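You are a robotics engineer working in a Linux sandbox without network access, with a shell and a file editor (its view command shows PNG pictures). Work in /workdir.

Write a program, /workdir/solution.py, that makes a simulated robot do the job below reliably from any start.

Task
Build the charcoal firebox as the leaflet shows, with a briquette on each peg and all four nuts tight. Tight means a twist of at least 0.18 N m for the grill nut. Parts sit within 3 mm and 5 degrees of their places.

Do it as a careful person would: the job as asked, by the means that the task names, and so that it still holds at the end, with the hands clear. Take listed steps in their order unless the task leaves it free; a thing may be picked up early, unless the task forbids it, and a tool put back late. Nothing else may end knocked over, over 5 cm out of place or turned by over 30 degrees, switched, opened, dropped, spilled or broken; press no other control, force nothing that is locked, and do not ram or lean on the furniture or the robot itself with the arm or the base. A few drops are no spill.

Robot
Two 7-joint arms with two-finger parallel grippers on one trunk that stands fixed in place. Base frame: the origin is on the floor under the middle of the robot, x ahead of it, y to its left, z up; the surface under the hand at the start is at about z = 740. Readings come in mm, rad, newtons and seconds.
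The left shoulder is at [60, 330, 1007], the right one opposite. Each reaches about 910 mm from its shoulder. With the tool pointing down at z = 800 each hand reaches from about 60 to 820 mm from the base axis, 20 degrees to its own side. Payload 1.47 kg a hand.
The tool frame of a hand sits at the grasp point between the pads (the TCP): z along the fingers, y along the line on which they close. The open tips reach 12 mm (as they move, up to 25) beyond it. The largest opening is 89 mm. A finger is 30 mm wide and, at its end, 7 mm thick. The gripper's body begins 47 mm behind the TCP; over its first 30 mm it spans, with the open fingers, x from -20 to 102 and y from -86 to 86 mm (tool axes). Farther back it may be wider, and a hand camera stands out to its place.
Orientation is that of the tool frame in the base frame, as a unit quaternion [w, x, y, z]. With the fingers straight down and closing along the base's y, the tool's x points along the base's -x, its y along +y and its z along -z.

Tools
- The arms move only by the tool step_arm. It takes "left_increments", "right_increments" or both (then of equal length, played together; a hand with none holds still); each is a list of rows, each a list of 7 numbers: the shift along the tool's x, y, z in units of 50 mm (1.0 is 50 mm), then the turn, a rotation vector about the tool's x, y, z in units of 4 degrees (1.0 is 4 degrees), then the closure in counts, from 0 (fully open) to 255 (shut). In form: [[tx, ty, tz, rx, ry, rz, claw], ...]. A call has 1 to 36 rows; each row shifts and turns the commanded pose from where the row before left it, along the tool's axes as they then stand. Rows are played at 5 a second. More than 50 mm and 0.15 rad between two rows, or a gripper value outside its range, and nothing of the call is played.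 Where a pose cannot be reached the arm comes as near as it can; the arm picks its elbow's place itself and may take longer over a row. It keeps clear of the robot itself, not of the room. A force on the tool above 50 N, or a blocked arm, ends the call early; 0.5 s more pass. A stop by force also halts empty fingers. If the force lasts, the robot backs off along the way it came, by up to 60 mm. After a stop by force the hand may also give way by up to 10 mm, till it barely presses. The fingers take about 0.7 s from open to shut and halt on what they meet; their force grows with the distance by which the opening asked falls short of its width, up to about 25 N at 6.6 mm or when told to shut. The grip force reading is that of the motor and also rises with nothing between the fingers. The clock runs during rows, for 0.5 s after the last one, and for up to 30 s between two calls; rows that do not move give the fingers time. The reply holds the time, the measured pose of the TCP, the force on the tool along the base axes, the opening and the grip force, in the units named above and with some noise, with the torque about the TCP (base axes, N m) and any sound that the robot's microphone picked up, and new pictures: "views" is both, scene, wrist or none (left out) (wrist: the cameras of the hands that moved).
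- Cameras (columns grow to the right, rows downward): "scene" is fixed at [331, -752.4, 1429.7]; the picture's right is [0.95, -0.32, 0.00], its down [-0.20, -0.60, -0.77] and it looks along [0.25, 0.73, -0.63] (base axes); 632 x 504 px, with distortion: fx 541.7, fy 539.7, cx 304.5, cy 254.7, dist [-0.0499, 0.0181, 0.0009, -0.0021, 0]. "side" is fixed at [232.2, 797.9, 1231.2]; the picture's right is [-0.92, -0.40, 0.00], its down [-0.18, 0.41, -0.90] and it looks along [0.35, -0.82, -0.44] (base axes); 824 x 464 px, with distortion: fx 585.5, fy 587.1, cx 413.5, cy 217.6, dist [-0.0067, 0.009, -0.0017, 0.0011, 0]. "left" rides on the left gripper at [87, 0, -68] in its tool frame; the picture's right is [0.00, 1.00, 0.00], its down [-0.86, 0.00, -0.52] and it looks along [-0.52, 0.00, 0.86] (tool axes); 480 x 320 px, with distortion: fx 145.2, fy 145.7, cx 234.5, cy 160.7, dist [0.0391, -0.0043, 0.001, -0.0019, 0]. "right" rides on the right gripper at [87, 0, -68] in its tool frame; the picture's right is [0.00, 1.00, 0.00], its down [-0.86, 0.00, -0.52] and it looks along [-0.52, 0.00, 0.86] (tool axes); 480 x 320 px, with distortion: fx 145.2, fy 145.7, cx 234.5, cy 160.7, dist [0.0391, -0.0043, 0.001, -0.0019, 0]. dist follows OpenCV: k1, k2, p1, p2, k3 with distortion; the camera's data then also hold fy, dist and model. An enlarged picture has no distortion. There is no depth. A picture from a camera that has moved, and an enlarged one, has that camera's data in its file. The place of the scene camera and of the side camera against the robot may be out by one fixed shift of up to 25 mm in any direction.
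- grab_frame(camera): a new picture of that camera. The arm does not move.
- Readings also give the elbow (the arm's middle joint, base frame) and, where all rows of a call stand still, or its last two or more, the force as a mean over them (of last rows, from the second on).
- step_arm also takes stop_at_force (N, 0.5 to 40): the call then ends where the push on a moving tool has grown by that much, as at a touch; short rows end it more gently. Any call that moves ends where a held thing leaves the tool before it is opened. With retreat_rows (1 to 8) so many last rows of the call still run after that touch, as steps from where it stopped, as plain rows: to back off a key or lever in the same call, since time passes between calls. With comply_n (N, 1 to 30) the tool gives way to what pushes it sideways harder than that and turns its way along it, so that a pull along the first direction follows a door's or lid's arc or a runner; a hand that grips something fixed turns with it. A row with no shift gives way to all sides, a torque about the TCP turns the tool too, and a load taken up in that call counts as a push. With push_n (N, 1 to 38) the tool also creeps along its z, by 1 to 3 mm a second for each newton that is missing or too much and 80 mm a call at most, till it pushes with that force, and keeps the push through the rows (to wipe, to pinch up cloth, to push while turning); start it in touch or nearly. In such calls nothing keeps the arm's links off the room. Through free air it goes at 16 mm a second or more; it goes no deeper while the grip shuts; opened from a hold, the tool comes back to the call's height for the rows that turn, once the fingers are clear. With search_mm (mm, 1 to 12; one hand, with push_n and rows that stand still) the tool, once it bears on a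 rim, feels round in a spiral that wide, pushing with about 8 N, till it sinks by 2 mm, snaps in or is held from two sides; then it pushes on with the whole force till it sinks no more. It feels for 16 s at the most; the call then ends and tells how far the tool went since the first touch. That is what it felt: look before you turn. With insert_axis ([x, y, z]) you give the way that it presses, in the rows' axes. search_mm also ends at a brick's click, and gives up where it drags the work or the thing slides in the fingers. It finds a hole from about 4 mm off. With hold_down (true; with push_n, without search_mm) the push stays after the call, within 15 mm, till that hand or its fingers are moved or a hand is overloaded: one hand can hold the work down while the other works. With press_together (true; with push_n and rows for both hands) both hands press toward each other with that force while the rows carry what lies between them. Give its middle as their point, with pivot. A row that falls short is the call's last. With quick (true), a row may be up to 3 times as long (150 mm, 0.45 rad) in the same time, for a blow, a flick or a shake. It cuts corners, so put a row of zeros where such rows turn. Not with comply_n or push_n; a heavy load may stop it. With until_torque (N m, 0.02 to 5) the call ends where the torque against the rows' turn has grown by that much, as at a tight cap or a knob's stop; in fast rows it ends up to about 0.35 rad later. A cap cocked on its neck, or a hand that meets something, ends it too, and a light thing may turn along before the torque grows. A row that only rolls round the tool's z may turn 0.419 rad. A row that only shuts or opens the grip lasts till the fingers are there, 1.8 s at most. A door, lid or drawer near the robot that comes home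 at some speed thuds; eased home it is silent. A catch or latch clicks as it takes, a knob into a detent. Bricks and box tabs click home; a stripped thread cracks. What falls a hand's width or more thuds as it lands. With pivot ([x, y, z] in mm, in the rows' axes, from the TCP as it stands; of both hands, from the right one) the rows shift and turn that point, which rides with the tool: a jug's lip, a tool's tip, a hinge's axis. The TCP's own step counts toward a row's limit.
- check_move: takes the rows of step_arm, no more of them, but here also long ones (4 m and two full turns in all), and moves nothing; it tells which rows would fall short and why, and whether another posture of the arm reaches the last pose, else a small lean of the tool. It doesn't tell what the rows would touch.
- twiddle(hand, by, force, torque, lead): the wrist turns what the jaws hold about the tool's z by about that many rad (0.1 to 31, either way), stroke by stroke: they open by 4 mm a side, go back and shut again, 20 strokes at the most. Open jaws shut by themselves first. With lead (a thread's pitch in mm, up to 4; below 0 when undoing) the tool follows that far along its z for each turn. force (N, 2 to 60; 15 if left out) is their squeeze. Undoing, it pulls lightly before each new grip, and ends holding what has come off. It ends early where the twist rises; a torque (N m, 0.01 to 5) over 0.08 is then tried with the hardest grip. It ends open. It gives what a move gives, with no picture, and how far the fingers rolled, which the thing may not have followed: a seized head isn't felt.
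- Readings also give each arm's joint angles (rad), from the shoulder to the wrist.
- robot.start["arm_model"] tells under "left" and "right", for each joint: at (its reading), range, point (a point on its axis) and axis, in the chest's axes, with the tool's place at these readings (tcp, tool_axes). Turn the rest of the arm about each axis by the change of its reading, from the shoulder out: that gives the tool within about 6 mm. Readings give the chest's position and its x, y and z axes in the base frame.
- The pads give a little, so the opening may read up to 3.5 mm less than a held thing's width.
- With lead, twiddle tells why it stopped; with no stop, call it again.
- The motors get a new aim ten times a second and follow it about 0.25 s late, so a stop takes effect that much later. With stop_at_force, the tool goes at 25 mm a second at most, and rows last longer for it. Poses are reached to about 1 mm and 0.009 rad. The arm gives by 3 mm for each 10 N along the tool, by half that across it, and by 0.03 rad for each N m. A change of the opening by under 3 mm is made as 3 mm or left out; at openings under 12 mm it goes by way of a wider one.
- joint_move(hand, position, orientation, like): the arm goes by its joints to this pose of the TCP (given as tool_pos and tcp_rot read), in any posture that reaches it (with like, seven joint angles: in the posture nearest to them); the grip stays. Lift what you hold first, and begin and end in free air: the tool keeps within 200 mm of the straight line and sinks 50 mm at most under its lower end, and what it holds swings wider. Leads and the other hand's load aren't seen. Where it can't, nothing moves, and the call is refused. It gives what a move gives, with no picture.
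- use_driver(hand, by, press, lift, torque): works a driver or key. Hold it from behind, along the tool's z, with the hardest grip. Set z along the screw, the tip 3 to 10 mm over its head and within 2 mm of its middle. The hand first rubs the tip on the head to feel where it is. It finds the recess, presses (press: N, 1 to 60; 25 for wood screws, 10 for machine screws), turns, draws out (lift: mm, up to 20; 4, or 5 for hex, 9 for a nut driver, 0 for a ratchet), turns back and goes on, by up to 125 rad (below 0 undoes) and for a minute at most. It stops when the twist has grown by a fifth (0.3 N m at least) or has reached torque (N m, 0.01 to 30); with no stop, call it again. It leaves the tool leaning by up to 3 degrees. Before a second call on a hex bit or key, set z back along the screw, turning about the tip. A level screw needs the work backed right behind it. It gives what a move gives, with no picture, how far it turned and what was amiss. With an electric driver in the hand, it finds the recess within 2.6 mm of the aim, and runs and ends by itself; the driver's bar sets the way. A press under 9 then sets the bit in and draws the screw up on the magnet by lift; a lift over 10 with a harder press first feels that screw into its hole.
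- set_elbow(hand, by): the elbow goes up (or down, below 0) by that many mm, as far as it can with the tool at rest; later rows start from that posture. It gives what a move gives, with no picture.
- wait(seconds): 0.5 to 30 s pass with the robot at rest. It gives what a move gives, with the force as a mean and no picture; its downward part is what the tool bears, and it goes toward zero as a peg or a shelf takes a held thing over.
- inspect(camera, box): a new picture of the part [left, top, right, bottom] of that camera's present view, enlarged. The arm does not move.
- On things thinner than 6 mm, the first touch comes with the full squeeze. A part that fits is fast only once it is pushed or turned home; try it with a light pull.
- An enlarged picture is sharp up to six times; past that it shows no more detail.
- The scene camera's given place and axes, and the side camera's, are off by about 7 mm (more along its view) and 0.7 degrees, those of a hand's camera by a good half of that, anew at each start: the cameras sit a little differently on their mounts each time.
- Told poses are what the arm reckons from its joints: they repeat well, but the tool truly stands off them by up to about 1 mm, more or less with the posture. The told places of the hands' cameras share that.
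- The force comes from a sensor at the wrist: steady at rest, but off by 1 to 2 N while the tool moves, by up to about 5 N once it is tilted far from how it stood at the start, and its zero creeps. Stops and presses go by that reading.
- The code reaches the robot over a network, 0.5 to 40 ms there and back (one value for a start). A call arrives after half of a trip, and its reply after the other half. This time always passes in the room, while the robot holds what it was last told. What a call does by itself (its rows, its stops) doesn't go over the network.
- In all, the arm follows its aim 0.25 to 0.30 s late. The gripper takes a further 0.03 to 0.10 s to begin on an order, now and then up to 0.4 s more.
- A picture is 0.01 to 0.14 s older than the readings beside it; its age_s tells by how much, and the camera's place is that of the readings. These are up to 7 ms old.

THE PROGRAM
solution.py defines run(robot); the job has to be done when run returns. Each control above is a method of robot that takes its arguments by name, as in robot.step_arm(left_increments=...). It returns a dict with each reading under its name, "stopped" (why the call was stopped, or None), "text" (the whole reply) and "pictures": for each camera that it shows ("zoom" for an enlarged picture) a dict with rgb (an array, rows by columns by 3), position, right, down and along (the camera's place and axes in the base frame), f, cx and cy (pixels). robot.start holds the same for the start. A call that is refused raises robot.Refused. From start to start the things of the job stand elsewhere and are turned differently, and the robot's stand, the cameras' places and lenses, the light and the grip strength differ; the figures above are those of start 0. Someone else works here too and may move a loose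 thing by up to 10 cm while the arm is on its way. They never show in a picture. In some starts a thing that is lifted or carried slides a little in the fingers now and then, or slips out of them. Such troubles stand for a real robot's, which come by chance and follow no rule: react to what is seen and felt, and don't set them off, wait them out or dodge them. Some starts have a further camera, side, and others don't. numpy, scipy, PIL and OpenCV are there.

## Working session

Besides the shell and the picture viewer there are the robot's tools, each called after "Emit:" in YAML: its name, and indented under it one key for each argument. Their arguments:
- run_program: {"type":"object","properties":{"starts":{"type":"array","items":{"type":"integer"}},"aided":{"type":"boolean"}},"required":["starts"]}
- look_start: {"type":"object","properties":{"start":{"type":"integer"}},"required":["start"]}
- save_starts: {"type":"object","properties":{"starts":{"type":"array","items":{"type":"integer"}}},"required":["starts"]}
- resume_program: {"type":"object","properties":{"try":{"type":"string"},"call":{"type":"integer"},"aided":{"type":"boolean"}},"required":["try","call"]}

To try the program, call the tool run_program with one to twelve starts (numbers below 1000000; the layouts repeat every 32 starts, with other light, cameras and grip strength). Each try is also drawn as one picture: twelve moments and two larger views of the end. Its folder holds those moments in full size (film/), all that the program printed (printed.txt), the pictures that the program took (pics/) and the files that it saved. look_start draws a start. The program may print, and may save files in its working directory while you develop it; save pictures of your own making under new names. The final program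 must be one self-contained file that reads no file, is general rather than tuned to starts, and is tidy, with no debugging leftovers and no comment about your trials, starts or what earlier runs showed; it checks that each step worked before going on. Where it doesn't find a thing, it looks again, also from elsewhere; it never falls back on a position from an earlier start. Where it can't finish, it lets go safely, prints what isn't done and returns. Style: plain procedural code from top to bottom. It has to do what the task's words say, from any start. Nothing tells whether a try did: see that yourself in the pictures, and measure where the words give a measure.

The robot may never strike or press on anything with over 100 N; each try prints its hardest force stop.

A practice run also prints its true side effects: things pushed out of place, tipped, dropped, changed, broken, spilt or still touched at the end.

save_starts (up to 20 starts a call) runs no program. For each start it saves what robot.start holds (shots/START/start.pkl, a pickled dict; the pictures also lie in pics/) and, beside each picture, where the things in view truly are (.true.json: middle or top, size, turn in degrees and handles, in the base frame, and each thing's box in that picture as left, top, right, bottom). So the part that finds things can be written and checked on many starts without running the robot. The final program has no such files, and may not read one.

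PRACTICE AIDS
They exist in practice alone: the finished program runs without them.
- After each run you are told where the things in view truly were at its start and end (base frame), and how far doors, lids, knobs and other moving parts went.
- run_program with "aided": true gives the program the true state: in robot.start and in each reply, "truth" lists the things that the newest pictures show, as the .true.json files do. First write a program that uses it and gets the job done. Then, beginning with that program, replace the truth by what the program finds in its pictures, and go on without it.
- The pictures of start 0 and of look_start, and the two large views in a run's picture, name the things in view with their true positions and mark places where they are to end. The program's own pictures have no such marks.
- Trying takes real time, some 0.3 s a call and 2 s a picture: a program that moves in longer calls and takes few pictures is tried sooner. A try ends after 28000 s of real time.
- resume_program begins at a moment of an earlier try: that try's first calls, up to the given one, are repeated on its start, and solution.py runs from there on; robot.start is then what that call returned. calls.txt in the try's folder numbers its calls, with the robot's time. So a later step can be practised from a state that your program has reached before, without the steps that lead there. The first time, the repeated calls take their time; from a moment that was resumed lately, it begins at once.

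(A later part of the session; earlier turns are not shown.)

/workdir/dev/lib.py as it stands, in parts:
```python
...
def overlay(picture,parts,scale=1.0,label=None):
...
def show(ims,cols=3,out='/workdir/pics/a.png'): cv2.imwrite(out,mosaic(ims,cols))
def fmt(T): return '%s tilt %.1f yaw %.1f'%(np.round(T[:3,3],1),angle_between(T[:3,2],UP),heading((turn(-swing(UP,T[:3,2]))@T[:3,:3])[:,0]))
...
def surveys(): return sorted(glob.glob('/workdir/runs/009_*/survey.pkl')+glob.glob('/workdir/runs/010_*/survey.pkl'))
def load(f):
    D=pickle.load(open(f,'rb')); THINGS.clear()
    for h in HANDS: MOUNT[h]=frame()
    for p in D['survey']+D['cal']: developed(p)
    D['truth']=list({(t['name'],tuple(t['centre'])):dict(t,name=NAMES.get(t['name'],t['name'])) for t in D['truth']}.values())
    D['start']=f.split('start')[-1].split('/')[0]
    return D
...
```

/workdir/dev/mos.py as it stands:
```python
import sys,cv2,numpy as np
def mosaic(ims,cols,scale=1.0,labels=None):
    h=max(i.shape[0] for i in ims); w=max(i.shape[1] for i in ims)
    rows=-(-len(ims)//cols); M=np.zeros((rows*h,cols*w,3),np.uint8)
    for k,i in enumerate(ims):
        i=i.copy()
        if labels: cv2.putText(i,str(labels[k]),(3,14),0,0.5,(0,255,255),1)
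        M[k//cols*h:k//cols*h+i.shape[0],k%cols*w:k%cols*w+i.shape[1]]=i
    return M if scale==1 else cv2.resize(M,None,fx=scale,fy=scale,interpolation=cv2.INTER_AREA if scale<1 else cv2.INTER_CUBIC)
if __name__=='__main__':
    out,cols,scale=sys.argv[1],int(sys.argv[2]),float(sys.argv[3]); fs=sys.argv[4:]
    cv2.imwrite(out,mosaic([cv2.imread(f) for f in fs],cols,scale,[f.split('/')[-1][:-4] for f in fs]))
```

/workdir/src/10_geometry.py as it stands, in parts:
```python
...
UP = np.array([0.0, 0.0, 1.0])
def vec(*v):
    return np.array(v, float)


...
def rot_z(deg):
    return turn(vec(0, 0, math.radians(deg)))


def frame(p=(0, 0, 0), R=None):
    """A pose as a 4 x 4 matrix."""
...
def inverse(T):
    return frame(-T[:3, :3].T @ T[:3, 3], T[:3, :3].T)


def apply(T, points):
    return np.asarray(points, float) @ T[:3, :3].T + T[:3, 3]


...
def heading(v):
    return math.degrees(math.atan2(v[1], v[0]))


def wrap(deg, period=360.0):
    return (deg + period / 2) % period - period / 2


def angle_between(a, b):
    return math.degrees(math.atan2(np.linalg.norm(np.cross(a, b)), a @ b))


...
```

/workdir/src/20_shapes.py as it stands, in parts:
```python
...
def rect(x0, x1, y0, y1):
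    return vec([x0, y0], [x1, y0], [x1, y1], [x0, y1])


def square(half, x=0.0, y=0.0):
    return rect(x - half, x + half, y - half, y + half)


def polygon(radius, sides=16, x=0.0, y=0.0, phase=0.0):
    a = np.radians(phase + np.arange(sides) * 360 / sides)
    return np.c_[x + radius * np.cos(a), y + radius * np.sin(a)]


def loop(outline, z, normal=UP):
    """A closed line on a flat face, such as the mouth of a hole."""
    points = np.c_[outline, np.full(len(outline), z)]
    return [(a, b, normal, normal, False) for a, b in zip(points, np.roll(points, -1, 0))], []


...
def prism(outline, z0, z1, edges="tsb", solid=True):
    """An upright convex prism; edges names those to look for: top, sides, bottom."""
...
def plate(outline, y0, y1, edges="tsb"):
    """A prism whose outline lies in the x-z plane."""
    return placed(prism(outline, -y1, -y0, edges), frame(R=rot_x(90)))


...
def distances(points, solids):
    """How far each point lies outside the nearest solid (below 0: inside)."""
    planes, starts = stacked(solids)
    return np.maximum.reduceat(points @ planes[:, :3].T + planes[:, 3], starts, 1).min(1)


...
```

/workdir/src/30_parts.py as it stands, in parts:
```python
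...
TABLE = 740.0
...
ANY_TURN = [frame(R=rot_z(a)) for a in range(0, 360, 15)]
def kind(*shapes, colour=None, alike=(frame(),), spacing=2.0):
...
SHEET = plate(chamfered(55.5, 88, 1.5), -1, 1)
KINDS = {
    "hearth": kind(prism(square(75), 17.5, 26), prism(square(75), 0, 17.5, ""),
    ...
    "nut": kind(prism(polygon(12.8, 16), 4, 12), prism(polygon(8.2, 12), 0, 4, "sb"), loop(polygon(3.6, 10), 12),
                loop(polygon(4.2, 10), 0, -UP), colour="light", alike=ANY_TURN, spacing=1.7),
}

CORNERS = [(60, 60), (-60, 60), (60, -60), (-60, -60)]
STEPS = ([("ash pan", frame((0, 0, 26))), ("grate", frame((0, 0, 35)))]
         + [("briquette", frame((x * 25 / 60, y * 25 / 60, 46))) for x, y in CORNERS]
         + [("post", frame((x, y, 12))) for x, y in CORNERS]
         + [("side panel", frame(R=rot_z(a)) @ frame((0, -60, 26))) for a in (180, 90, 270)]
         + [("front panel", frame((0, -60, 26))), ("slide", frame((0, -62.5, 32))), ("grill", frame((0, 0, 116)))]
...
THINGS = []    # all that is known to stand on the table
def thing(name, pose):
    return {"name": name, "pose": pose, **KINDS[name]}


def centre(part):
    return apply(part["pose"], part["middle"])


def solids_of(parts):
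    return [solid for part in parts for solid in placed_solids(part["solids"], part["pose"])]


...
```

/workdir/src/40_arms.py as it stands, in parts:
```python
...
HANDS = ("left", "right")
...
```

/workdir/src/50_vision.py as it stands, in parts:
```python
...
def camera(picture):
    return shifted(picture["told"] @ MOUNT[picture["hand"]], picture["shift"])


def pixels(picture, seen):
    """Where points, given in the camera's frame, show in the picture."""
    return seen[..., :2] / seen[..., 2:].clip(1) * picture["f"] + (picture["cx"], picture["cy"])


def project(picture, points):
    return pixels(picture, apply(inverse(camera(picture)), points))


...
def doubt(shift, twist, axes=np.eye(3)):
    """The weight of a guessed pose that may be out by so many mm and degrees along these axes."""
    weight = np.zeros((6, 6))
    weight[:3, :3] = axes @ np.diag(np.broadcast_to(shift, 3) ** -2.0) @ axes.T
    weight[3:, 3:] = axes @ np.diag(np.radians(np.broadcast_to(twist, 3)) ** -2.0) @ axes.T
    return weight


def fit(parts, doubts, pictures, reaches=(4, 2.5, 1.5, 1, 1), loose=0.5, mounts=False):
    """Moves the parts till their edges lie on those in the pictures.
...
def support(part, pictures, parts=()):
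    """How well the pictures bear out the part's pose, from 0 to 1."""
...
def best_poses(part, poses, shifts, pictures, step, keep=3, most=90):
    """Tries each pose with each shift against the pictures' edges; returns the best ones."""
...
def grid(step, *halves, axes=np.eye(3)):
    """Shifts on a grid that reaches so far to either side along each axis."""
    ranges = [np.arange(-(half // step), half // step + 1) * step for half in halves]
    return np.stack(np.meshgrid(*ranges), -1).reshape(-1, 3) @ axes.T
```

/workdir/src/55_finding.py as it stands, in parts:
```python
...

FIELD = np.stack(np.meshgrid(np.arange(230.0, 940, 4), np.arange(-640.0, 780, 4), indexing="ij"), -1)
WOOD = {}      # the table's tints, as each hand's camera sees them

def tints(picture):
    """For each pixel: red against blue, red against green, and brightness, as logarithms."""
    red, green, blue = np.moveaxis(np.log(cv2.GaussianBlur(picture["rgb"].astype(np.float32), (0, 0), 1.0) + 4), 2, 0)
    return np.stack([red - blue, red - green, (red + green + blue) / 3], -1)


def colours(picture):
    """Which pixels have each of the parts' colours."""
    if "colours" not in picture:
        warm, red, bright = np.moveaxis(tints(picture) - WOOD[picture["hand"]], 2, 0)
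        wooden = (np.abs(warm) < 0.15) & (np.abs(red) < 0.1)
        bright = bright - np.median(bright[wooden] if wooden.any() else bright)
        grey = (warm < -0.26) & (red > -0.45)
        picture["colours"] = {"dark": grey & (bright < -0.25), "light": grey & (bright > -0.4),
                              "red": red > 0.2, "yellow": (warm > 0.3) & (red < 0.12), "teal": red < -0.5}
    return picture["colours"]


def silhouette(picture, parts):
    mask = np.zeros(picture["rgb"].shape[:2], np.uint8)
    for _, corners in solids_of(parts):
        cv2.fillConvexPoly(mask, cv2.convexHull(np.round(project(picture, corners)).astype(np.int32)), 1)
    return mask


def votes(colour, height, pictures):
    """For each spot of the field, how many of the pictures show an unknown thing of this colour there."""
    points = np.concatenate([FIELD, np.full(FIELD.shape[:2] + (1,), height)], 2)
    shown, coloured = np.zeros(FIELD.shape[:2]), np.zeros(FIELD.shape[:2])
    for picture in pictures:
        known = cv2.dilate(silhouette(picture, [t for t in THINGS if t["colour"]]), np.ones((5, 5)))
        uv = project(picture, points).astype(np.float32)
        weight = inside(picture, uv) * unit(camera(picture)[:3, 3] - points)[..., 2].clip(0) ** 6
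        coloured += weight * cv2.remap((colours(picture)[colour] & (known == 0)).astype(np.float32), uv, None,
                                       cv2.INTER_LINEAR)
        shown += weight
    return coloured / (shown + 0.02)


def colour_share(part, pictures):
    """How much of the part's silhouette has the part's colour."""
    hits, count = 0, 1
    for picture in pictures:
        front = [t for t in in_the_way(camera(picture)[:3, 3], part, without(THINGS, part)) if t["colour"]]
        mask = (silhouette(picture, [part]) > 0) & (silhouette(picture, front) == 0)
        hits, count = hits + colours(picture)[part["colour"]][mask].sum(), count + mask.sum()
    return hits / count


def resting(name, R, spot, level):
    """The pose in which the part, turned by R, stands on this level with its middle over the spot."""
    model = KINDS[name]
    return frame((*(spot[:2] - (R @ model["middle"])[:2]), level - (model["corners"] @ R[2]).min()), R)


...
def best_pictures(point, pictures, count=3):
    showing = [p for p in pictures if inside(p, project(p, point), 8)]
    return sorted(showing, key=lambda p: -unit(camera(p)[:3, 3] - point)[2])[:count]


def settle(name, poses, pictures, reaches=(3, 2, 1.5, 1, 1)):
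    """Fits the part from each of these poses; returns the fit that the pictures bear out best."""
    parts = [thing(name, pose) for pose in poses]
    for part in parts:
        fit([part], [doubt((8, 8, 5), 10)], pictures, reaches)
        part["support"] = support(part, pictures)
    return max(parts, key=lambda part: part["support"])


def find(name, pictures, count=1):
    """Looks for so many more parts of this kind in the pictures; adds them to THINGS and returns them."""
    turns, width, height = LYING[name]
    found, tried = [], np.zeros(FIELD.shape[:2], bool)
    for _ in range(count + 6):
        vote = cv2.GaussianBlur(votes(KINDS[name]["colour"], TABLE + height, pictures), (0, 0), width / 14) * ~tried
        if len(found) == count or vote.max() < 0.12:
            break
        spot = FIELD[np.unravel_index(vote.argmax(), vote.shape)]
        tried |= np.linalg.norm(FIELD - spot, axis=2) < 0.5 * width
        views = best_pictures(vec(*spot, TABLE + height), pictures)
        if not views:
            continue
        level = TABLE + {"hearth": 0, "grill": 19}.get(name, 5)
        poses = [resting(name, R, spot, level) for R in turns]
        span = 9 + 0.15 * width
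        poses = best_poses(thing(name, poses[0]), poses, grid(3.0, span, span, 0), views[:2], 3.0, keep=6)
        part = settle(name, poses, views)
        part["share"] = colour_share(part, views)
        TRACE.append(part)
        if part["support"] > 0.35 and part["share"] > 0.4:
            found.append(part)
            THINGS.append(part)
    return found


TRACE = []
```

View /workdir/pics/a.png

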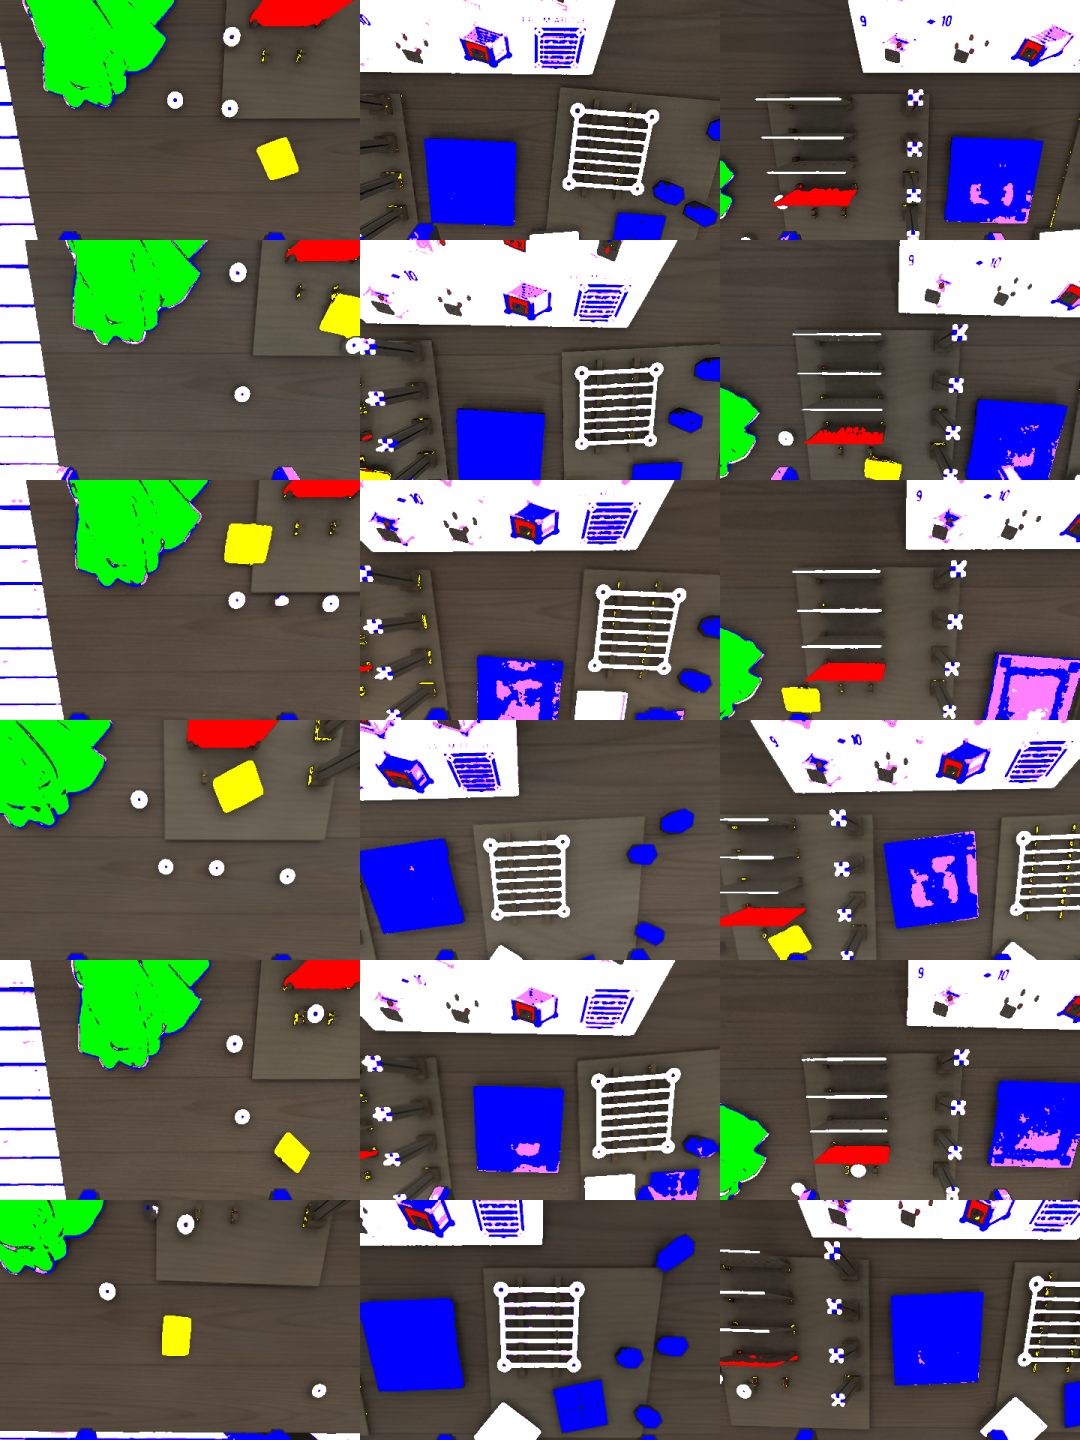

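```bash
cd /workdir && python - <<'EOF'
s=open('src/30_parts.py').read()
s=s.replace('''                loop(polygon(4.2, 10), 0, -UP), colour="light", alike=ANY_TURN, spacing=1.7),
''','''                loop(polygon(4.2, 10), 0, -UP), colour="light", alike=ANY_TURN, spacing=1.7),
    "rack": kind(prism(rect(-135, 135, -150, 150), 0, 8, "t"),
                 *[prism(square(14, 105, y), 8, 24, "t") for y in POST_SLOTS],
                 *[prism(rect(-45 + x - 3.5, -45 + x + 3.5, y + side - 3.7, y + side + 3.7), 8, 23.5, "t")
                   for y, half in PEG_ROWS for x in (-half, half) for side in (-5.2, 5.2)], spacing=4.0),
    "board": kind(prism(rect(-145, 145, -150, 150), 0, 8, "t"),
                  *[prism(rect(x - 5, x + 5, -20, 140), 8, 20, "t") for x in (-88, -22)], spacing=4.0),
''')
s=s.replace('''KINDS = {''','''POST_SLOTS = (-55, 7, 69, 131)
PANEL_SLOTS = (-10.5, 37.5, 85.5, 133.5)
PEG_ROWS = [(-58.5, 27)] + [(y, 50.5) for y in PANEL_SLOTS]
KINDS = {''')
open('src/30_parts.py','w').write(s)
s=open('src/55_finding.py').read()
s=s.replace("np.arange(230.0, 940, 4)","np.arange(200.0, 1000, 4)")
s=s.replace('''        picture["colours"] = {"dark": grey & (bright < -0.25), "light": grey & (bright > -0.4),
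''','''        picture["colours"] = {"dark": grey & (bright < -0.25), "light": grey & (bright > -0.4), "wood": wooden,
''')
s=s.replace('''def silhouette(picture, parts):
    mask = np.zeros(picture["rgb"].shape[:2], np.uint8)
    for _, corners in solids_of(parts):
        cv2.fillConvexPoly(mask, cv2.convexHull(np.round(project(picture, corners)).astype(np.int32)), 1)
    return mask
''','''def silhouette(picture, solids):
    mask = np.zeros(picture["rgb"].shape[:2], np.uint8)
    for _, corners in solids:
        seen = apply(inverse(camera(picture)), corners)
        if seen[:, 2].min() > 10:
            cv2.fillConvexPoly(mask, cv2.convexHull(np.round(pixels(picture, seen)).astype(np.int32)), 1)
    return mask
''')
s=s.replace('''        known = cv2.dilate(silhouette(picture, [t for t in THINGS if t["colour"]]), np.ones((5, 5)))
''','''        known = silhouette(picture, picture["hands"] + solids_of([t for t in THINGS if t["colour"]]))
        known = cv2.dilate(known, np.ones((5, 5)))
''')
s=s.replace('''    return coloured / (shown + 0.02)
''','''    return coloured / (shown + 0.02) * ON_TABLE
''')
s=s.replace('''WOOD = {} ''','''ON_TABLE = np.ones(FIELD.shape[:2], bool)
WOOD = {} ''')
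s=s.replace('''        mask = (silhouette(picture, [part]) > 0) & (silhouette(picture, front) == 0)
''','''        mask = silhouette(picture, solids_of([part])) > silhouette(picture, picture["hands"] + solids_of(front))
''')
s=s.replace('''

TRACE = []
''','''

def patch(vote, size):
    """The spots of the field in patches of the vote that are at least so large (mm by mm)."""
    kernel = np.ones((size[0] // 4, size[1] // 4), np.uint8)
    return FIELD[cv2.morphologyEx((vote > 0.5).astype(np.uint8), cv2.MORPH_OPEN, kernel, borderValue=0) > 0]


def find_table(pictures):
    for hand in HANDS:
        WOOD[hand] = np.median([np.median(tints(p), (0, 1)) for p in pictures if p["hand"] == hand], 0)
    wood = patch(votes("wood", TABLE, pictures), (40, 40))
    ON_TABLE[:] = ((FIELD > wood.min(0) + 12) & (FIELD < wood.max(0) - (0, 12))).all(2)


def find_clutter(pictures):
    """Adds the leaflet and the cloth to THINGS, as things to keep clear of."""
    paper = patch(votes("light", TABLE, pictures) + votes("dark", TABLE, pictures), (12, 230))
    if len(paper):
        near = paper[:, 0].min()
        foot = paper[paper[:, 0] < near + 40, 1]
        wedge = plate(vec([near - 6, 0], [near + 250, 0], [near + 250, 260], [near + 200, 260]),
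                      foot.min() - 10, foot.max() + 10, "")
        THINGS.append({"name": "leaflet", "pose": frame(TABLE * UP), **kind(wedge, colour="light", spacing=8.0)})
    cloth = patch(votes("teal", TABLE + 25, pictures), (24, 24))
    if len(cloth):
        rim = cv2.approxPolyDP(cv2.convexHull(cloth.astype(np.float32)), 4, True)[:, 0]
        heap = [prism(rim.mean(0) + (rim - rim.mean(0)) * size, 0, top, "") for size, top in ((0.9, 25), (0.7, 75))]
        THINGS.append({"name": "cloth", "pose": frame(TABLE * UP), **kind(*heap, spacing=4.0)})


def find_near(name, pose, pictures, span=8.0, turns=(0,), level=False):
    """Fits a thing that has to stand near this pose; adds it to THINGS if the pictures bear it out."""
    part = thing(name, pose)
    views = best_pictures(centre(part), pictures)
    poses = best_poses(part, [pose @ frame(R=rot_z(a)) for a in turns], grid(2.0, span, span, 0), views, 2.0, keep=1)
    part["pose"] = poses[0]
    fit([part], [doubt((5, 5, 0.1), (0.05, 0.05, 3)) if level else doubt((4, 4, 1), 2)], views, (2.5, 1.5, 1, 1))
    part["support"] = support(part, views); part["share"] = 0
    TRACE.append(part)
    if part["support"] > 0.2:
        THINGS.append(part)
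    return part


def facing_robot(part):
    """The part's pose set level on the table, with its front to the robot."""
    yaw = wrap(heading(part["pose"][:, 0]) + 90, 90 if part["name"] == "hearth" else 180) - 90
    return frame((*part["pose"][:2, 3], TABLE), rot_z(yaw))


def named(name):
    return [part for part in THINGS if part["name"] == name]


def find_fixtures(pictures):
    """The rack with the panels and posts that stand in it, and the board under the grill."""
    for front in find("front panel", pictures):
        guess = facing_robot(front) @ frame((45, -PANEL_SLOTS[0], 0))
        rack = find_near("rack", guess, pictures, 8.0, (-2, -1, 0, 1, 2), level=True)["pose"]
        for y in PANEL_SLOTS[1:]:
            find_near("side panel", rack @ frame((-45, y, 8)), pictures, 4.0)
        for y in POST_SLOTS:
            find_near("post", rack @ frame((105, y, 10)), pictures, 4.0)
    for grill in find("grill", pictures):
        find_near("board", facing_robot(grill) @ frame((55, -60, 0)), pictures, 14.0, range(-6, 7), level=True)


TRACE = []
''')
open('src/55_finding.py','w').write(s)
EOF
cd dev && cat > s3.py <<'EOF'
from lib import *
def detect(D):
    S=D['survey']; ON_TABLE[:]=True; TRACE.clear()
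    for p in S+D['cal']: p['shift']=np.zeros(3)
    t=time.time(); find_table(S); find_clutter(S); h=find('hearth',S)[0]; T=[time.time()-t]
    fit([h],[doubt((30,30,.5),(.1,.1,10))],D['cal'],(16,12,8,6,4,2.5,1.5,1,1),mounts=True)
    t=time.time(); find_fixtures(S); T.append(time.time()-t)
    for n,c in (('grate',1),('ash pan',1),('briquette',4),('slide',1),('nut',4)):
        t=time.time(); find(n,S,c); T.append(time.time()-t)
    return T
if __name__=='__main__':
  ims=[]
  sel=sys.argv[1:]
  for f in surveys():
    D=load(f)
    if sel and D['start'] not in sel: continue
    T=detect(D); out=[]
    for t in D['truth']:
        c=[p for p in named(t['name'])]
        if not c: out.append('MISSING '+t['name']); continue
        p=min(c,key=lambda p:np.linalg.norm(centre(p)-t['centre'])); e=np.linalg.norm(centre(p)-t['centre']); ti=angle_between(p['pose'][:3,2],UP)
        if t['name']=='briquette': ti=min(ti,180-ti)
        if e>3 or abs(ti-t['tilt'])>4: out.append('%s err %.1f tilt %.0f/%d'%(t['name'],e,ti,t['tilt']))
    print(D['start'],np.round(T,1),out,'nuts',[(int(centre(p)[2]),int(angle_between(p['pose'][:3,2],UP))) for p in named('nut')])
    print('   ',' '.join('%s%s %.2f/%.2f'%('' if any(p is q for q in THINGS) else '!',p['name'][:3],p['support'],p['share']) for p in TRACE))
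    if sel: ims+=[overlay(p,THINGS) for p in D['survey']]
  if ims: show(ims,4)
EOF
python s3.py 64
```

```text
64 [1.2 6.2 0.4 0.4 1.  0.8 1.1] ['front panel err 3.2 tilt 2/2', 'briquette err 3.1 tilt 1/0'] nuts [(752, 87), (757, 89), (760, 81), (759, 82)]
    hea 0.55/0.93 fro 0.51/0.85 rac 0.63/0.00 sid 0.68/0.00 sid 0.71/0.00 sid 0.69/0.00 pos 0.67/0.00 pos 0.65/0.00 pos 0.58/0.00 pos 0.54/0.00 !gri 0.25/0.48 !gri 0.25/0.55 !gri 0.25/0.29 !gri 0.34/0.49 !gri 0.29/0.37 !gri 0.30/0.36 gri 0.82/0.88 boa 0.59/0.00 gra 0.61/0.92 ash 0.65/0.93 bri 0.73/0.75 bri 0.75/0.69 bri 0.67/0.77 bri 0.65/0.77 sli 0.72/0.95 !nut 0.33/0.96 nut 0.38/0.95 nut 0.37/0.96 nut 0.56/0.96 nut 0.50/0.94
```

View /workdir/pics/a.png

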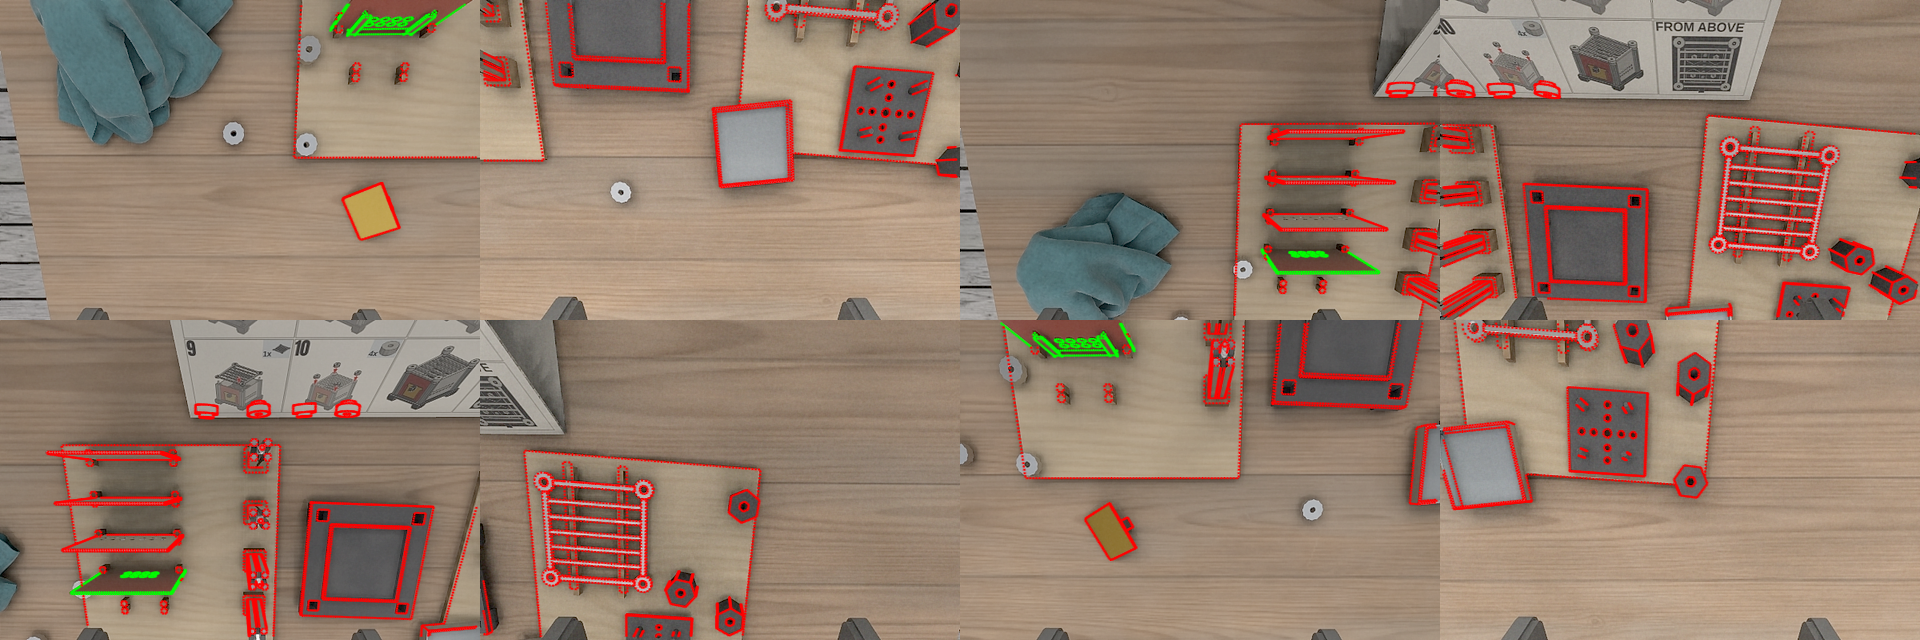

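```bash
cd /workdir && python - <<'EOF'
s=open('src/55_finding.py').read()
s=s.replace('''    paper = patch(votes("light", TABLE, pictures) + votes("dark", TABLE, pictures), (12, 230))
''','''    paper = patch(cv2.blur(votes("light", TABLE, pictures), (15, 1)), (12, 260))
''')
s=s.replace("kernel, borderValue=0)","kernel, borderType=cv2.BORDER_CONSTANT, borderValue=0)")
open('src/55_finding.py','w').write(s)
EOF
cd dev && python s3.py
```

```text
64 [1.1 2.4 0.4 0.4 0.9 0.8 0.8] ['front panel err 3.2 tilt 2/2', 'briquette err 5.6 tilt 1/0'] nuts [(747, 4), (755, 3), (749, 9), (753, 18)]
    hea 0.55/0.93 fro 0.51/0.85 rac 0.63/0.00 sid 0.68/0.00 sid 0.71/0.00 sid 0.69/0.00 pos 0.67/0.00 pos 0.65/0.00 pos 0.58/0.00 pos 0.54/0.00 !gri 0.25/0.48 gri 0.37/0.66 !boa 0.00/0.00 gra 0.61/0.92 ash 0.64/0.93 bri 0.75/0.75 bri 0.76/0.70 bri 0.72/0.76 bri 0.65/0.77 sli 0.72/0.95 nut 0.72/0.91 nut 0.70/0.84 nut 0.76/0.92 nut 0.56/0.72Traceback (most recent call last):
  File "/workdir/dev/s3.py", line 17, in <module>
    T=detect(D); out=[]
  File "/workdir/dev/s3.py", line 5, in detect
    t=time.time(); find_table(S); find_clutter(S); h=find('hearth',S)[0]; T=[time.time()-t]
                                                     ~~~~~~~~~~~~~~~~^^^
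IndexError: list index out of range
```

```bash
cd /workdir && python - <<'EOF'
s=open('src/55_finding.py').read()
s=s.replace('''def settle(name, poses, pictures, reaches=(3, 2, 1.5, 1, 1)):''','''def settle(name, poses, pictures, loose):''')
s=s.replace('''fit([part], [doubt((8, 8, 5), 10)], pictures, reaches)''','''fit([part], [doubt((8, 8, 3), 10)], pictures, (4, 3, 2, 1.5, 1, 1), loose)''')
s=s.replace('def find(name, pictures, count=1):','def find(name, pictures, count=1, loose=0.6):')
s=s.replace('settle(name, poses, views)','settle(name, poses, views, loose)')
s=s.replace('part["support"] > 0.35 and','part["support"] > 0.42 and')
s=s.replace('''        level = TABLE + {"hearth": 0, "grill": 19}.get(name, 5)
''','''        level = TABLE + 19 if name == "grill" else TABLE if name == "hearth" else ground(spot)
''')
s=s.replace('''def resting(''','''def ground(spot):
    """The height of the table or the board at this spot."""
    boards = solids_of(named("rack") + named("board"))
    return TABLE + 8 if boards and distances(vec([*spot[:2], TABLE + 4]), boards)[0] < 5 else TABLE


def resting(''')
open('src/55_finding.py','w').write(s)
s=open('dev/s3.py').read()
s=s.replace("h=find('hearth',S)[0]","h=find('hearth',S,1,8.0)[0]").replace("find_fixtures(S);","find('ash pan',S); find_fixtures(S);").replace("('ash pan',1),","").replace("e>3 or","e>4 or")
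s=s.replace("""' '.join('%s%s %.2f/%.2f'%('' if any(p is q for q in THINGS) else '!',p['name'][:3],p['support'],p['share']) for p in TRACE))""","""' '.join('%s%s %.2f/%.2f'%('' if any(p is q for q in THINGS) else '!',p['name'][:3],p['support'],p['share']) for p in TRACE if p['support']<.55 or not any(p is q for q in THINGS)))""")
open('dev/s3.py','w').write(s)
EOF
cd dev && python s3.py
```

```text
64 [1.4 3.2 0.4 1.  0.9 1.6] ['front panel err 6.9 tilt 2/2', 'briquette err 4.9 tilt 6/0', 'briquette err 5.0 tilt 9/0'] nuts [(753, 86), (753, 101), (753, 106), (751, 85)]
    fro 0.50/0.85 sid 0.54/0.00 pos 0.54/0.00 !gri 0.38/0.66 !nut 0.38/0.72 !nut 0.26/0.31 nut 0.46/0.52 nut 0.55/0.94 !nut 0.34/0.87 nut 0.51/0.99 !nut 0.24/0.15 nut 0.49/0.84Traceback (most recent call last):
  File "/workdir/dev/s3.py", line 17, in <module>
    T=detect(D); out=[]
  File "/workdir/dev/s3.py", line 5, in detect
    t=time.time(); find_table(S); find_clutter(S); h=find('hearth',S,1,8.0)[0]; T=[time.time()-t]
                                                     ~~~~~~~~~~~~~~~~~~~~~~^^^
IndexError: list index out of range
```

```bash
cd /workdir/dev && cat > s4.py <<'EOF'
from lib import *
ims=[]
for f in surveys()[:3]:
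    D=load(f); S=D['survey']; ON_TABLE[:]=True; TRACE.clear()
    for p in S: p['shift']=np.zeros(3)
    find_table(S); print(FIELD[ON_TABLE].min(0),FIELD[ON_TABLE].max(0)); v=votes('light',TABLE,S); find_clutter(S); print([(t['name'],t['corners'].min(0),t['corners'].max(0)) for t in THINGS])
    ims+=[(np.dstack([v,votes('light',TABLE,S),votes('dark',TABLE+26,S)])[::-1,::-1]*255).astype(np.uint8)]
    find('hearth',S,1,8.); print([(fmt(p['pose']),p['support'],p['share']) for p in TRACE][:3])
show(ims,3)
EOF
python s4.py
```

```text
[ 280. -620.] [940. 736.]
[('leaflet', array([ 822., -110.,   -0.]), array([1078.,  246.,  260.])), ('cloth', array([525.69, 501.96,   0.  ]), array([694.89, 667.56,  75.  ]))]
[('[642.5  17.1 740.4] tilt 0.7 yaw -2.0', np.float64(0.6269554527054394), np.float64(0.9304582603619381))]
[ 284. -608.] [944. 760.]
[('leaflet', array([802., -90.,  -0.]), array([1058.,  358.,  260.])), ('cloth', array([543.28, 597.08,   0.  ]), array([687.28, 755.48,  75.  ]))]
[('[589.4 102.5 738.7] tilt 0.4 yaw 80.1', np.float64(0.3592457899177597), np.float64(0.9300842358604091)), ('[607.3  61.9 740. ] tilt 0.9 yaw 80.0', np.float64(0.2553221626355106), np.float64(0.6668283444198079)), ('[553.   90.  740.9] tilt 4.4 yaw 83.1', np.float64(0.23950385796652737), np.float64(0.7328790796425221))]
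[ 280. -620.] [944. 688.]
[('leaflet', array([ 838., -270.,   -0.]), array([1094.,  186.,  260.])), ('cloth', array([529.64, 453.64,   0.  ]), array([695.24, 622.84,  75.  ]))]
[('[591.2 -29.9 742.3] tilt 0.4 yaw 86.3', np.float64(0.5542998190594013), np.float64(0.9369045098454373))]
```

View /workdir/pics/a.png

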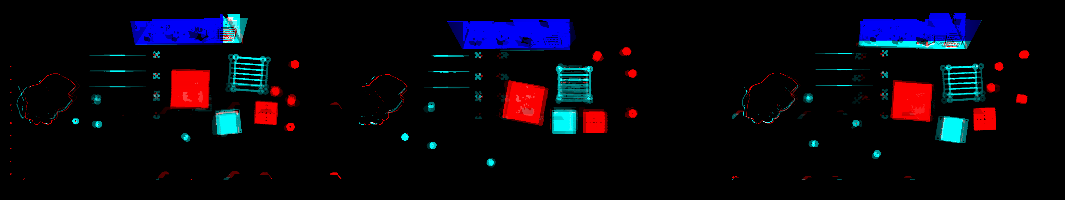

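```bash
cd /workdir && python - <<'EOF'
s=open('src/55_finding.py').read()
s=s.replace('''def settle(name, poses, pictures, loose):''','''def settle(name, poses, pictures):''')
s=s.replace(''', pictures, (4, 3, 2, 1.5, 1, 1), loose)''',''', pictures, (4, 3, 2, 1.5, 1, 1))''')
s=s.replace('def find(name, pictures, count=1, loose=0.6):','def find(name, pictures, count=1, at_once=3):')
s=s.replace('settle(name, poses, views, loose)','settle(name, poses, views)')
s=s.replace('best_pictures(vec(*spot, TABLE + height), pictures)','best_pictures(vec(*spot, TABLE + height), pictures, at_once)')
s=s.replace('''        vote = cv2.GaussianBlur(votes(KINDS[name]["colour"], TABLE + height, pictures), (0, 0), width / 14) * ~tried
''','''        vote = votes(KINDS[name]["colour"], TABLE + height, pictures)
        vote = (cv2.GaussianBlur(vote, (0, 0), width / 14) - 0.8 * cv2.GaussianBlur(vote, (0, 0), width / 6)) * ~tried
''').replace("vote.max() < 0.12","vote.max() < 0.06")
s=s.replace('''    """The spots of the field in patches of the vote that are at least so large (mm by mm)."""
    kernel = np.ones((size[0] // 4, size[1] // 4), np.uint8)
    return FIELD[cv2.morphologyEx((vote > 0.5).astype(np.uint8), cv2.MORPH_OPEN, kernel, borderType=cv2.BORDER_CONSTANT, borderValue=0) > 0]
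''','''    """The spots of the field in those patches of the vote that have room for this size (mm by mm)."""
    labels = cv2.connectedComponents((vote > 0.5).astype(np.uint8))[1]
    cores = cv2.erode((labels > 0).astype(np.uint8), np.ones((size[0] // 4, size[1] // 4)), borderValue=0)
    return FIELD[np.isin(labels, labels[cores > 0])]
''')
s=s.replace("(FIELD > wood.min(0) + 12) & (FIELD < wood.max(0) - (0, 12))","(FIELD > wood.min(0) + (-40, 8)) & (FIELD < wood.max(0) - (0, 8))")
s=s.replace('''    paper = patch(cv2.blur(votes("light", TABLE, pictures), (15, 1)), (12, 260))
''','''    paper = patch(cv2.blur(votes("light", TABLE, pictures), (15, 1)) * (FIELD[..., 0] > 500), (12, 200))
''')
open('src/55_finding.py','w').write(s)
s=open('dev/s3.py').read()
s=s.replace("h=find('hearth',S,1,8.0)[0]","h=find('hearth',S,1,1)[0]")
open('dev/s3.py','w').write(s)
EOF
cd dev && python s3.py
```

```text
64 [0.7 7.8 0.5 1.  0.7 0.9] ['MISSING post', 'MISSING post', 'MISSING post', 'MISSING post', 'MISSING side panel', 'MISSING side panel', 'MISSING side panel', 'MISSING front panel'] nuts [(748, 3), (746, 10), (747, 0), (750, 33)]
    !fro 0.40/0.78 !fro 0.39/0.25 !fro 0.30/0.70 !fro 0.39/0.17 !fro 0.29/0.62 !fro 0.33/0.31 !fro 0.28/0.22 nut 0.50/0.60
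65 [0.6 2.8 2.7 1.1 0.8 1. ] ['side panel err 4.8 tilt 1/2', 'front panel err 6.0 tilt 5/2', 'MISSING grate', 'briquette err 4.7 tilt 1/0', 'briquette err 3.2 tilt 4/0'] nuts [(749, 12), (746, 3), (754, 2), (745, 5)]
    hea 0.43/0.95 ash 0.49/0.92 fro 0.47/0.77 rac 0.50/0.00 sid 0.51/0.00 sid 0.46/0.00 pos 0.52/0.00 pos 0.52/0.00 pos 0.49/0.00 boa 0.51/0.00 !gra 0.39/0.91 !gra 0.20/0.75 !gra 0.21/0.71 !gra 0.21/0.62 !gra 0.20/0.60 !gra 0.21/0.18 !gra 0.21/0.14 bri 0.49/0.73 bri 0.54/0.74 bri 0.54/0.74 bri 0.50/0.70 nut 0.55/0.78
68 [0.6 7.6 0.4 1.  0.7 0.9] ['hearth err 4.5 tilt 0/0', 'MISSING post', 'MISSING post', 'MISSING post', 'MISSING post', 'MISSING side panel', 'MISSING side panel', 'MISSING side panel', 'MISSING front panel', 'slide err 4.7 tilt 103/65', 'ash pan err 3.6 tilt 4/0', 'grate err 5.4 tilt 0/0', 'briquette err 4.1 tilt 0/0', 'briquette err 4.2 tilt 2/0'] nuts [(751, 3), (750, 1), (752, 5), (749, 9)]
    !fro 0.40/0.65 !fro 0.37/0.21 !fro 0.33/0.56 !fro 0.41/0.00 !fro 0.33/0.26 !fro 0.34/0.15 !fro 0.37/0.21 boa 0.55/0.00 sli 0.54/0.94
71 [0.6 2.5 0.5 0.9 1.  1.3] ['hearth err 6.2 tilt 1/0', 'side panel err 4.8 tilt 1/2', 'front panel err 5.9 tilt 2/2', 'slide err 5.7 tilt 90/90', 'ash pan err 6.4 tilt 1/0', 'grate err 5.9 tilt 6/6', 'briquette err 6.8 tilt 1/0', 'briquette err 6.3 tilt 2/0', 'briquette err 6.9 tilt 15/14'] nuts [(751, 0), (741, 1), (744, 1), (741, 1)]
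    hea 0.45/0.95 ash 0.48/0.85 fro 0.52/0.83 rac 0.50/0.00 sid 0.55/0.00 sid 0.49/0.00 pos 0.46/0.00 pos 0.50/0.00 boa 0.46/0.00 !nut 0.31/0.75
73 [0.6 2.7 0.4 0.9 0.9 1.9] ['side panel err 4.2 tilt 1/2', 'front panel err 4.5 tilt 1/2', 'slide err 3.5 tilt 102/77', 'ash pan err 6.3 tilt 5/0'] nuts [(749, 3), (750, 4), (750, 5), (743, 16)]
    ash 0.49/0.86 fro 0.46/0.87 rac 0.54/0.00 sid 0.54/0.00 pos 0.52/0.00 !nut 0.57/0.34 !nut 0.58/0.35 !nut 0.57/0.34 !nut 0.46/0.25 nut 0.42/0.46
75 [0.6 4.  0.4 1.1 0.8 0.6] ['hearth err 4.9 tilt 0/0', 'front panel err 5.9 tilt 2/2', 'slide err 5.6 tilt 65/65', 'ash pan err 6.9 tilt 1/0', 'grate err 4.6 tilt 1/0', 'briquette err 7.3 tilt 20/20', 'briquette err 6.5 tilt 0/0', 'briquette err 7.3 tilt 12/13', 'briquette err 7.3 tilt 1/0'] nuts [(743, 1), (744, 13), (754, 5), (744, 15)]
    rac 0.50/0.00 !gri 0.39/0.90 !gri 0.37/0.87 !gri 0.35/0.88 !gri 0.26/0.81 !gri 0.35/0.90 !gri 0.35/0.85 !gri 0.34/0.79
77 [0.6 2.8 0.5 1.2 0.9 0.9] ['side panel err 4.5 tilt 2/2'] nuts [(747, 3), (747, 2), (748, 8), (747, 7)]
    hea 0.51/0.94 fro 0.53/0.94 rac 0.54/0.00 sid 0.53/0.00 boa 0.50/0.00
78 [0.6 2.4 0.4 0.8 1.  1.1] ['side panel err 6.2 tilt 1/2', 'MISSING slide'] nuts [(751, 5), (750, 1), (750, 3), (751, 4)]
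    fro 0.49/0.92 sid 0.52/0.00 !sli 0.64/0.23
80 [0.6 2.7 0.5 0.9 0.7 1. ] ['side panel err 4.6 tilt 2/2', 'front panel err 6.2 tilt 3/2', 'slide err 3.5 tilt 114/65'] nuts [(746, 5), (745, 6), (745, 0), (753, 2)]
    hea 0.53/0.95 ash 0.52/0.86 fro 0.53/0.90 boa 0.54/0.00
85 [0.6 3.6 0.5 1.1 0.8 0.8] ['MISSING post', 'MISSING post', 'MISSING post', 'MISSING post', 'MISSING side panel', 'MISSING side panel', 'MISSING side panel', 'MISSING front panel', 'ash pan err 7.7 tilt 3/0'] nuts [(748, 1), (749, 7), (748, 8), (748, 0)]
    hea 0.55/0.96 ash 0.47/0.92 !fro 0.47/0.31 !fro 0.43/0.31 !fro 0.33/0.06 gra 0.51/0.94
86 [0.6 6.6 3.1 2.7 0.6 0.7] ['hearth err 4.8 tilt 2/0', 'MISSING post', 'MISSING post', 'MISSING post', 'MISSING post', 'MISSING side panel', 'MISSING side panel', 'MISSING side panel', 'MISSING front panel', 'slide err 5.7 tilt 61/65', 'MISSING ash pan', 'MISSING grate', 'briquette err 118.0 tilt 8/0', 'briquette err 12.7 tilt 20/18', 'briquette err 12.1 tilt 4/0', 'briquette err 15.6 tilt 8/0'] nuts [(747, 21), (752, 112), (752, 81), (752, 86)]
    hea 0.54/0.93 !ash 0.41/0.81 !ash 0.23/0.70 !ash 0.39/0.82 !ash 0.23/0.72 !ash 0.23/0.60 !ash 0.39/0.76 !ash 0.37/0.81 !fro 0.40/0.21 !fro 0.39/0.21 !fro 0.33/0.16 !gri 0.18/0.34 !gri 0.31/0.81 !gri 0.29/0.75 !gri 0.32/0.78 !gri 0.35/0.85 !gri 0.31/0.85 !gra 0.33/0.86 !gra 0.26/0.51 !gra 0.23/0.55 !gra 0.20/0.51 !gra 0.26/0.72 !gra 0.20/0.18 !gra 0.20/0.56 bri 0.45/0.69 bri 0.45/0.55 bri 0.45/0.60 !bri 0.35/0.55 !bri 0.29/0.97 !bri 0.34/0.81 !bri 0.30/0.81 !bri 0.27/0.90 !bri 0.27/0.92 !bri 0.27/0.91 nut 0.54/0.99 !nut 0.39/0.69 nut 0.51/0.95 !nut 0.37/0.98 nut 0.46/0.80
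91 [0.6 2.7 0.4 0.8 0.9 1. ] ['post err 4.5 tilt 0/0', 'side panel err 4.6 tilt 2/2', 'side panel err 4.5 tilt 1/2', 'side panel err 4.2 tilt 1/2', 'ash pan err 8.2 tilt 1/0'] nuts [(749, 3), (749, 3), (750, 1), (756, 7)]
    ash 0.51/0.89 fro 0.54/0.88 boa 0.55/0.00 nut 0.53/0.74
```

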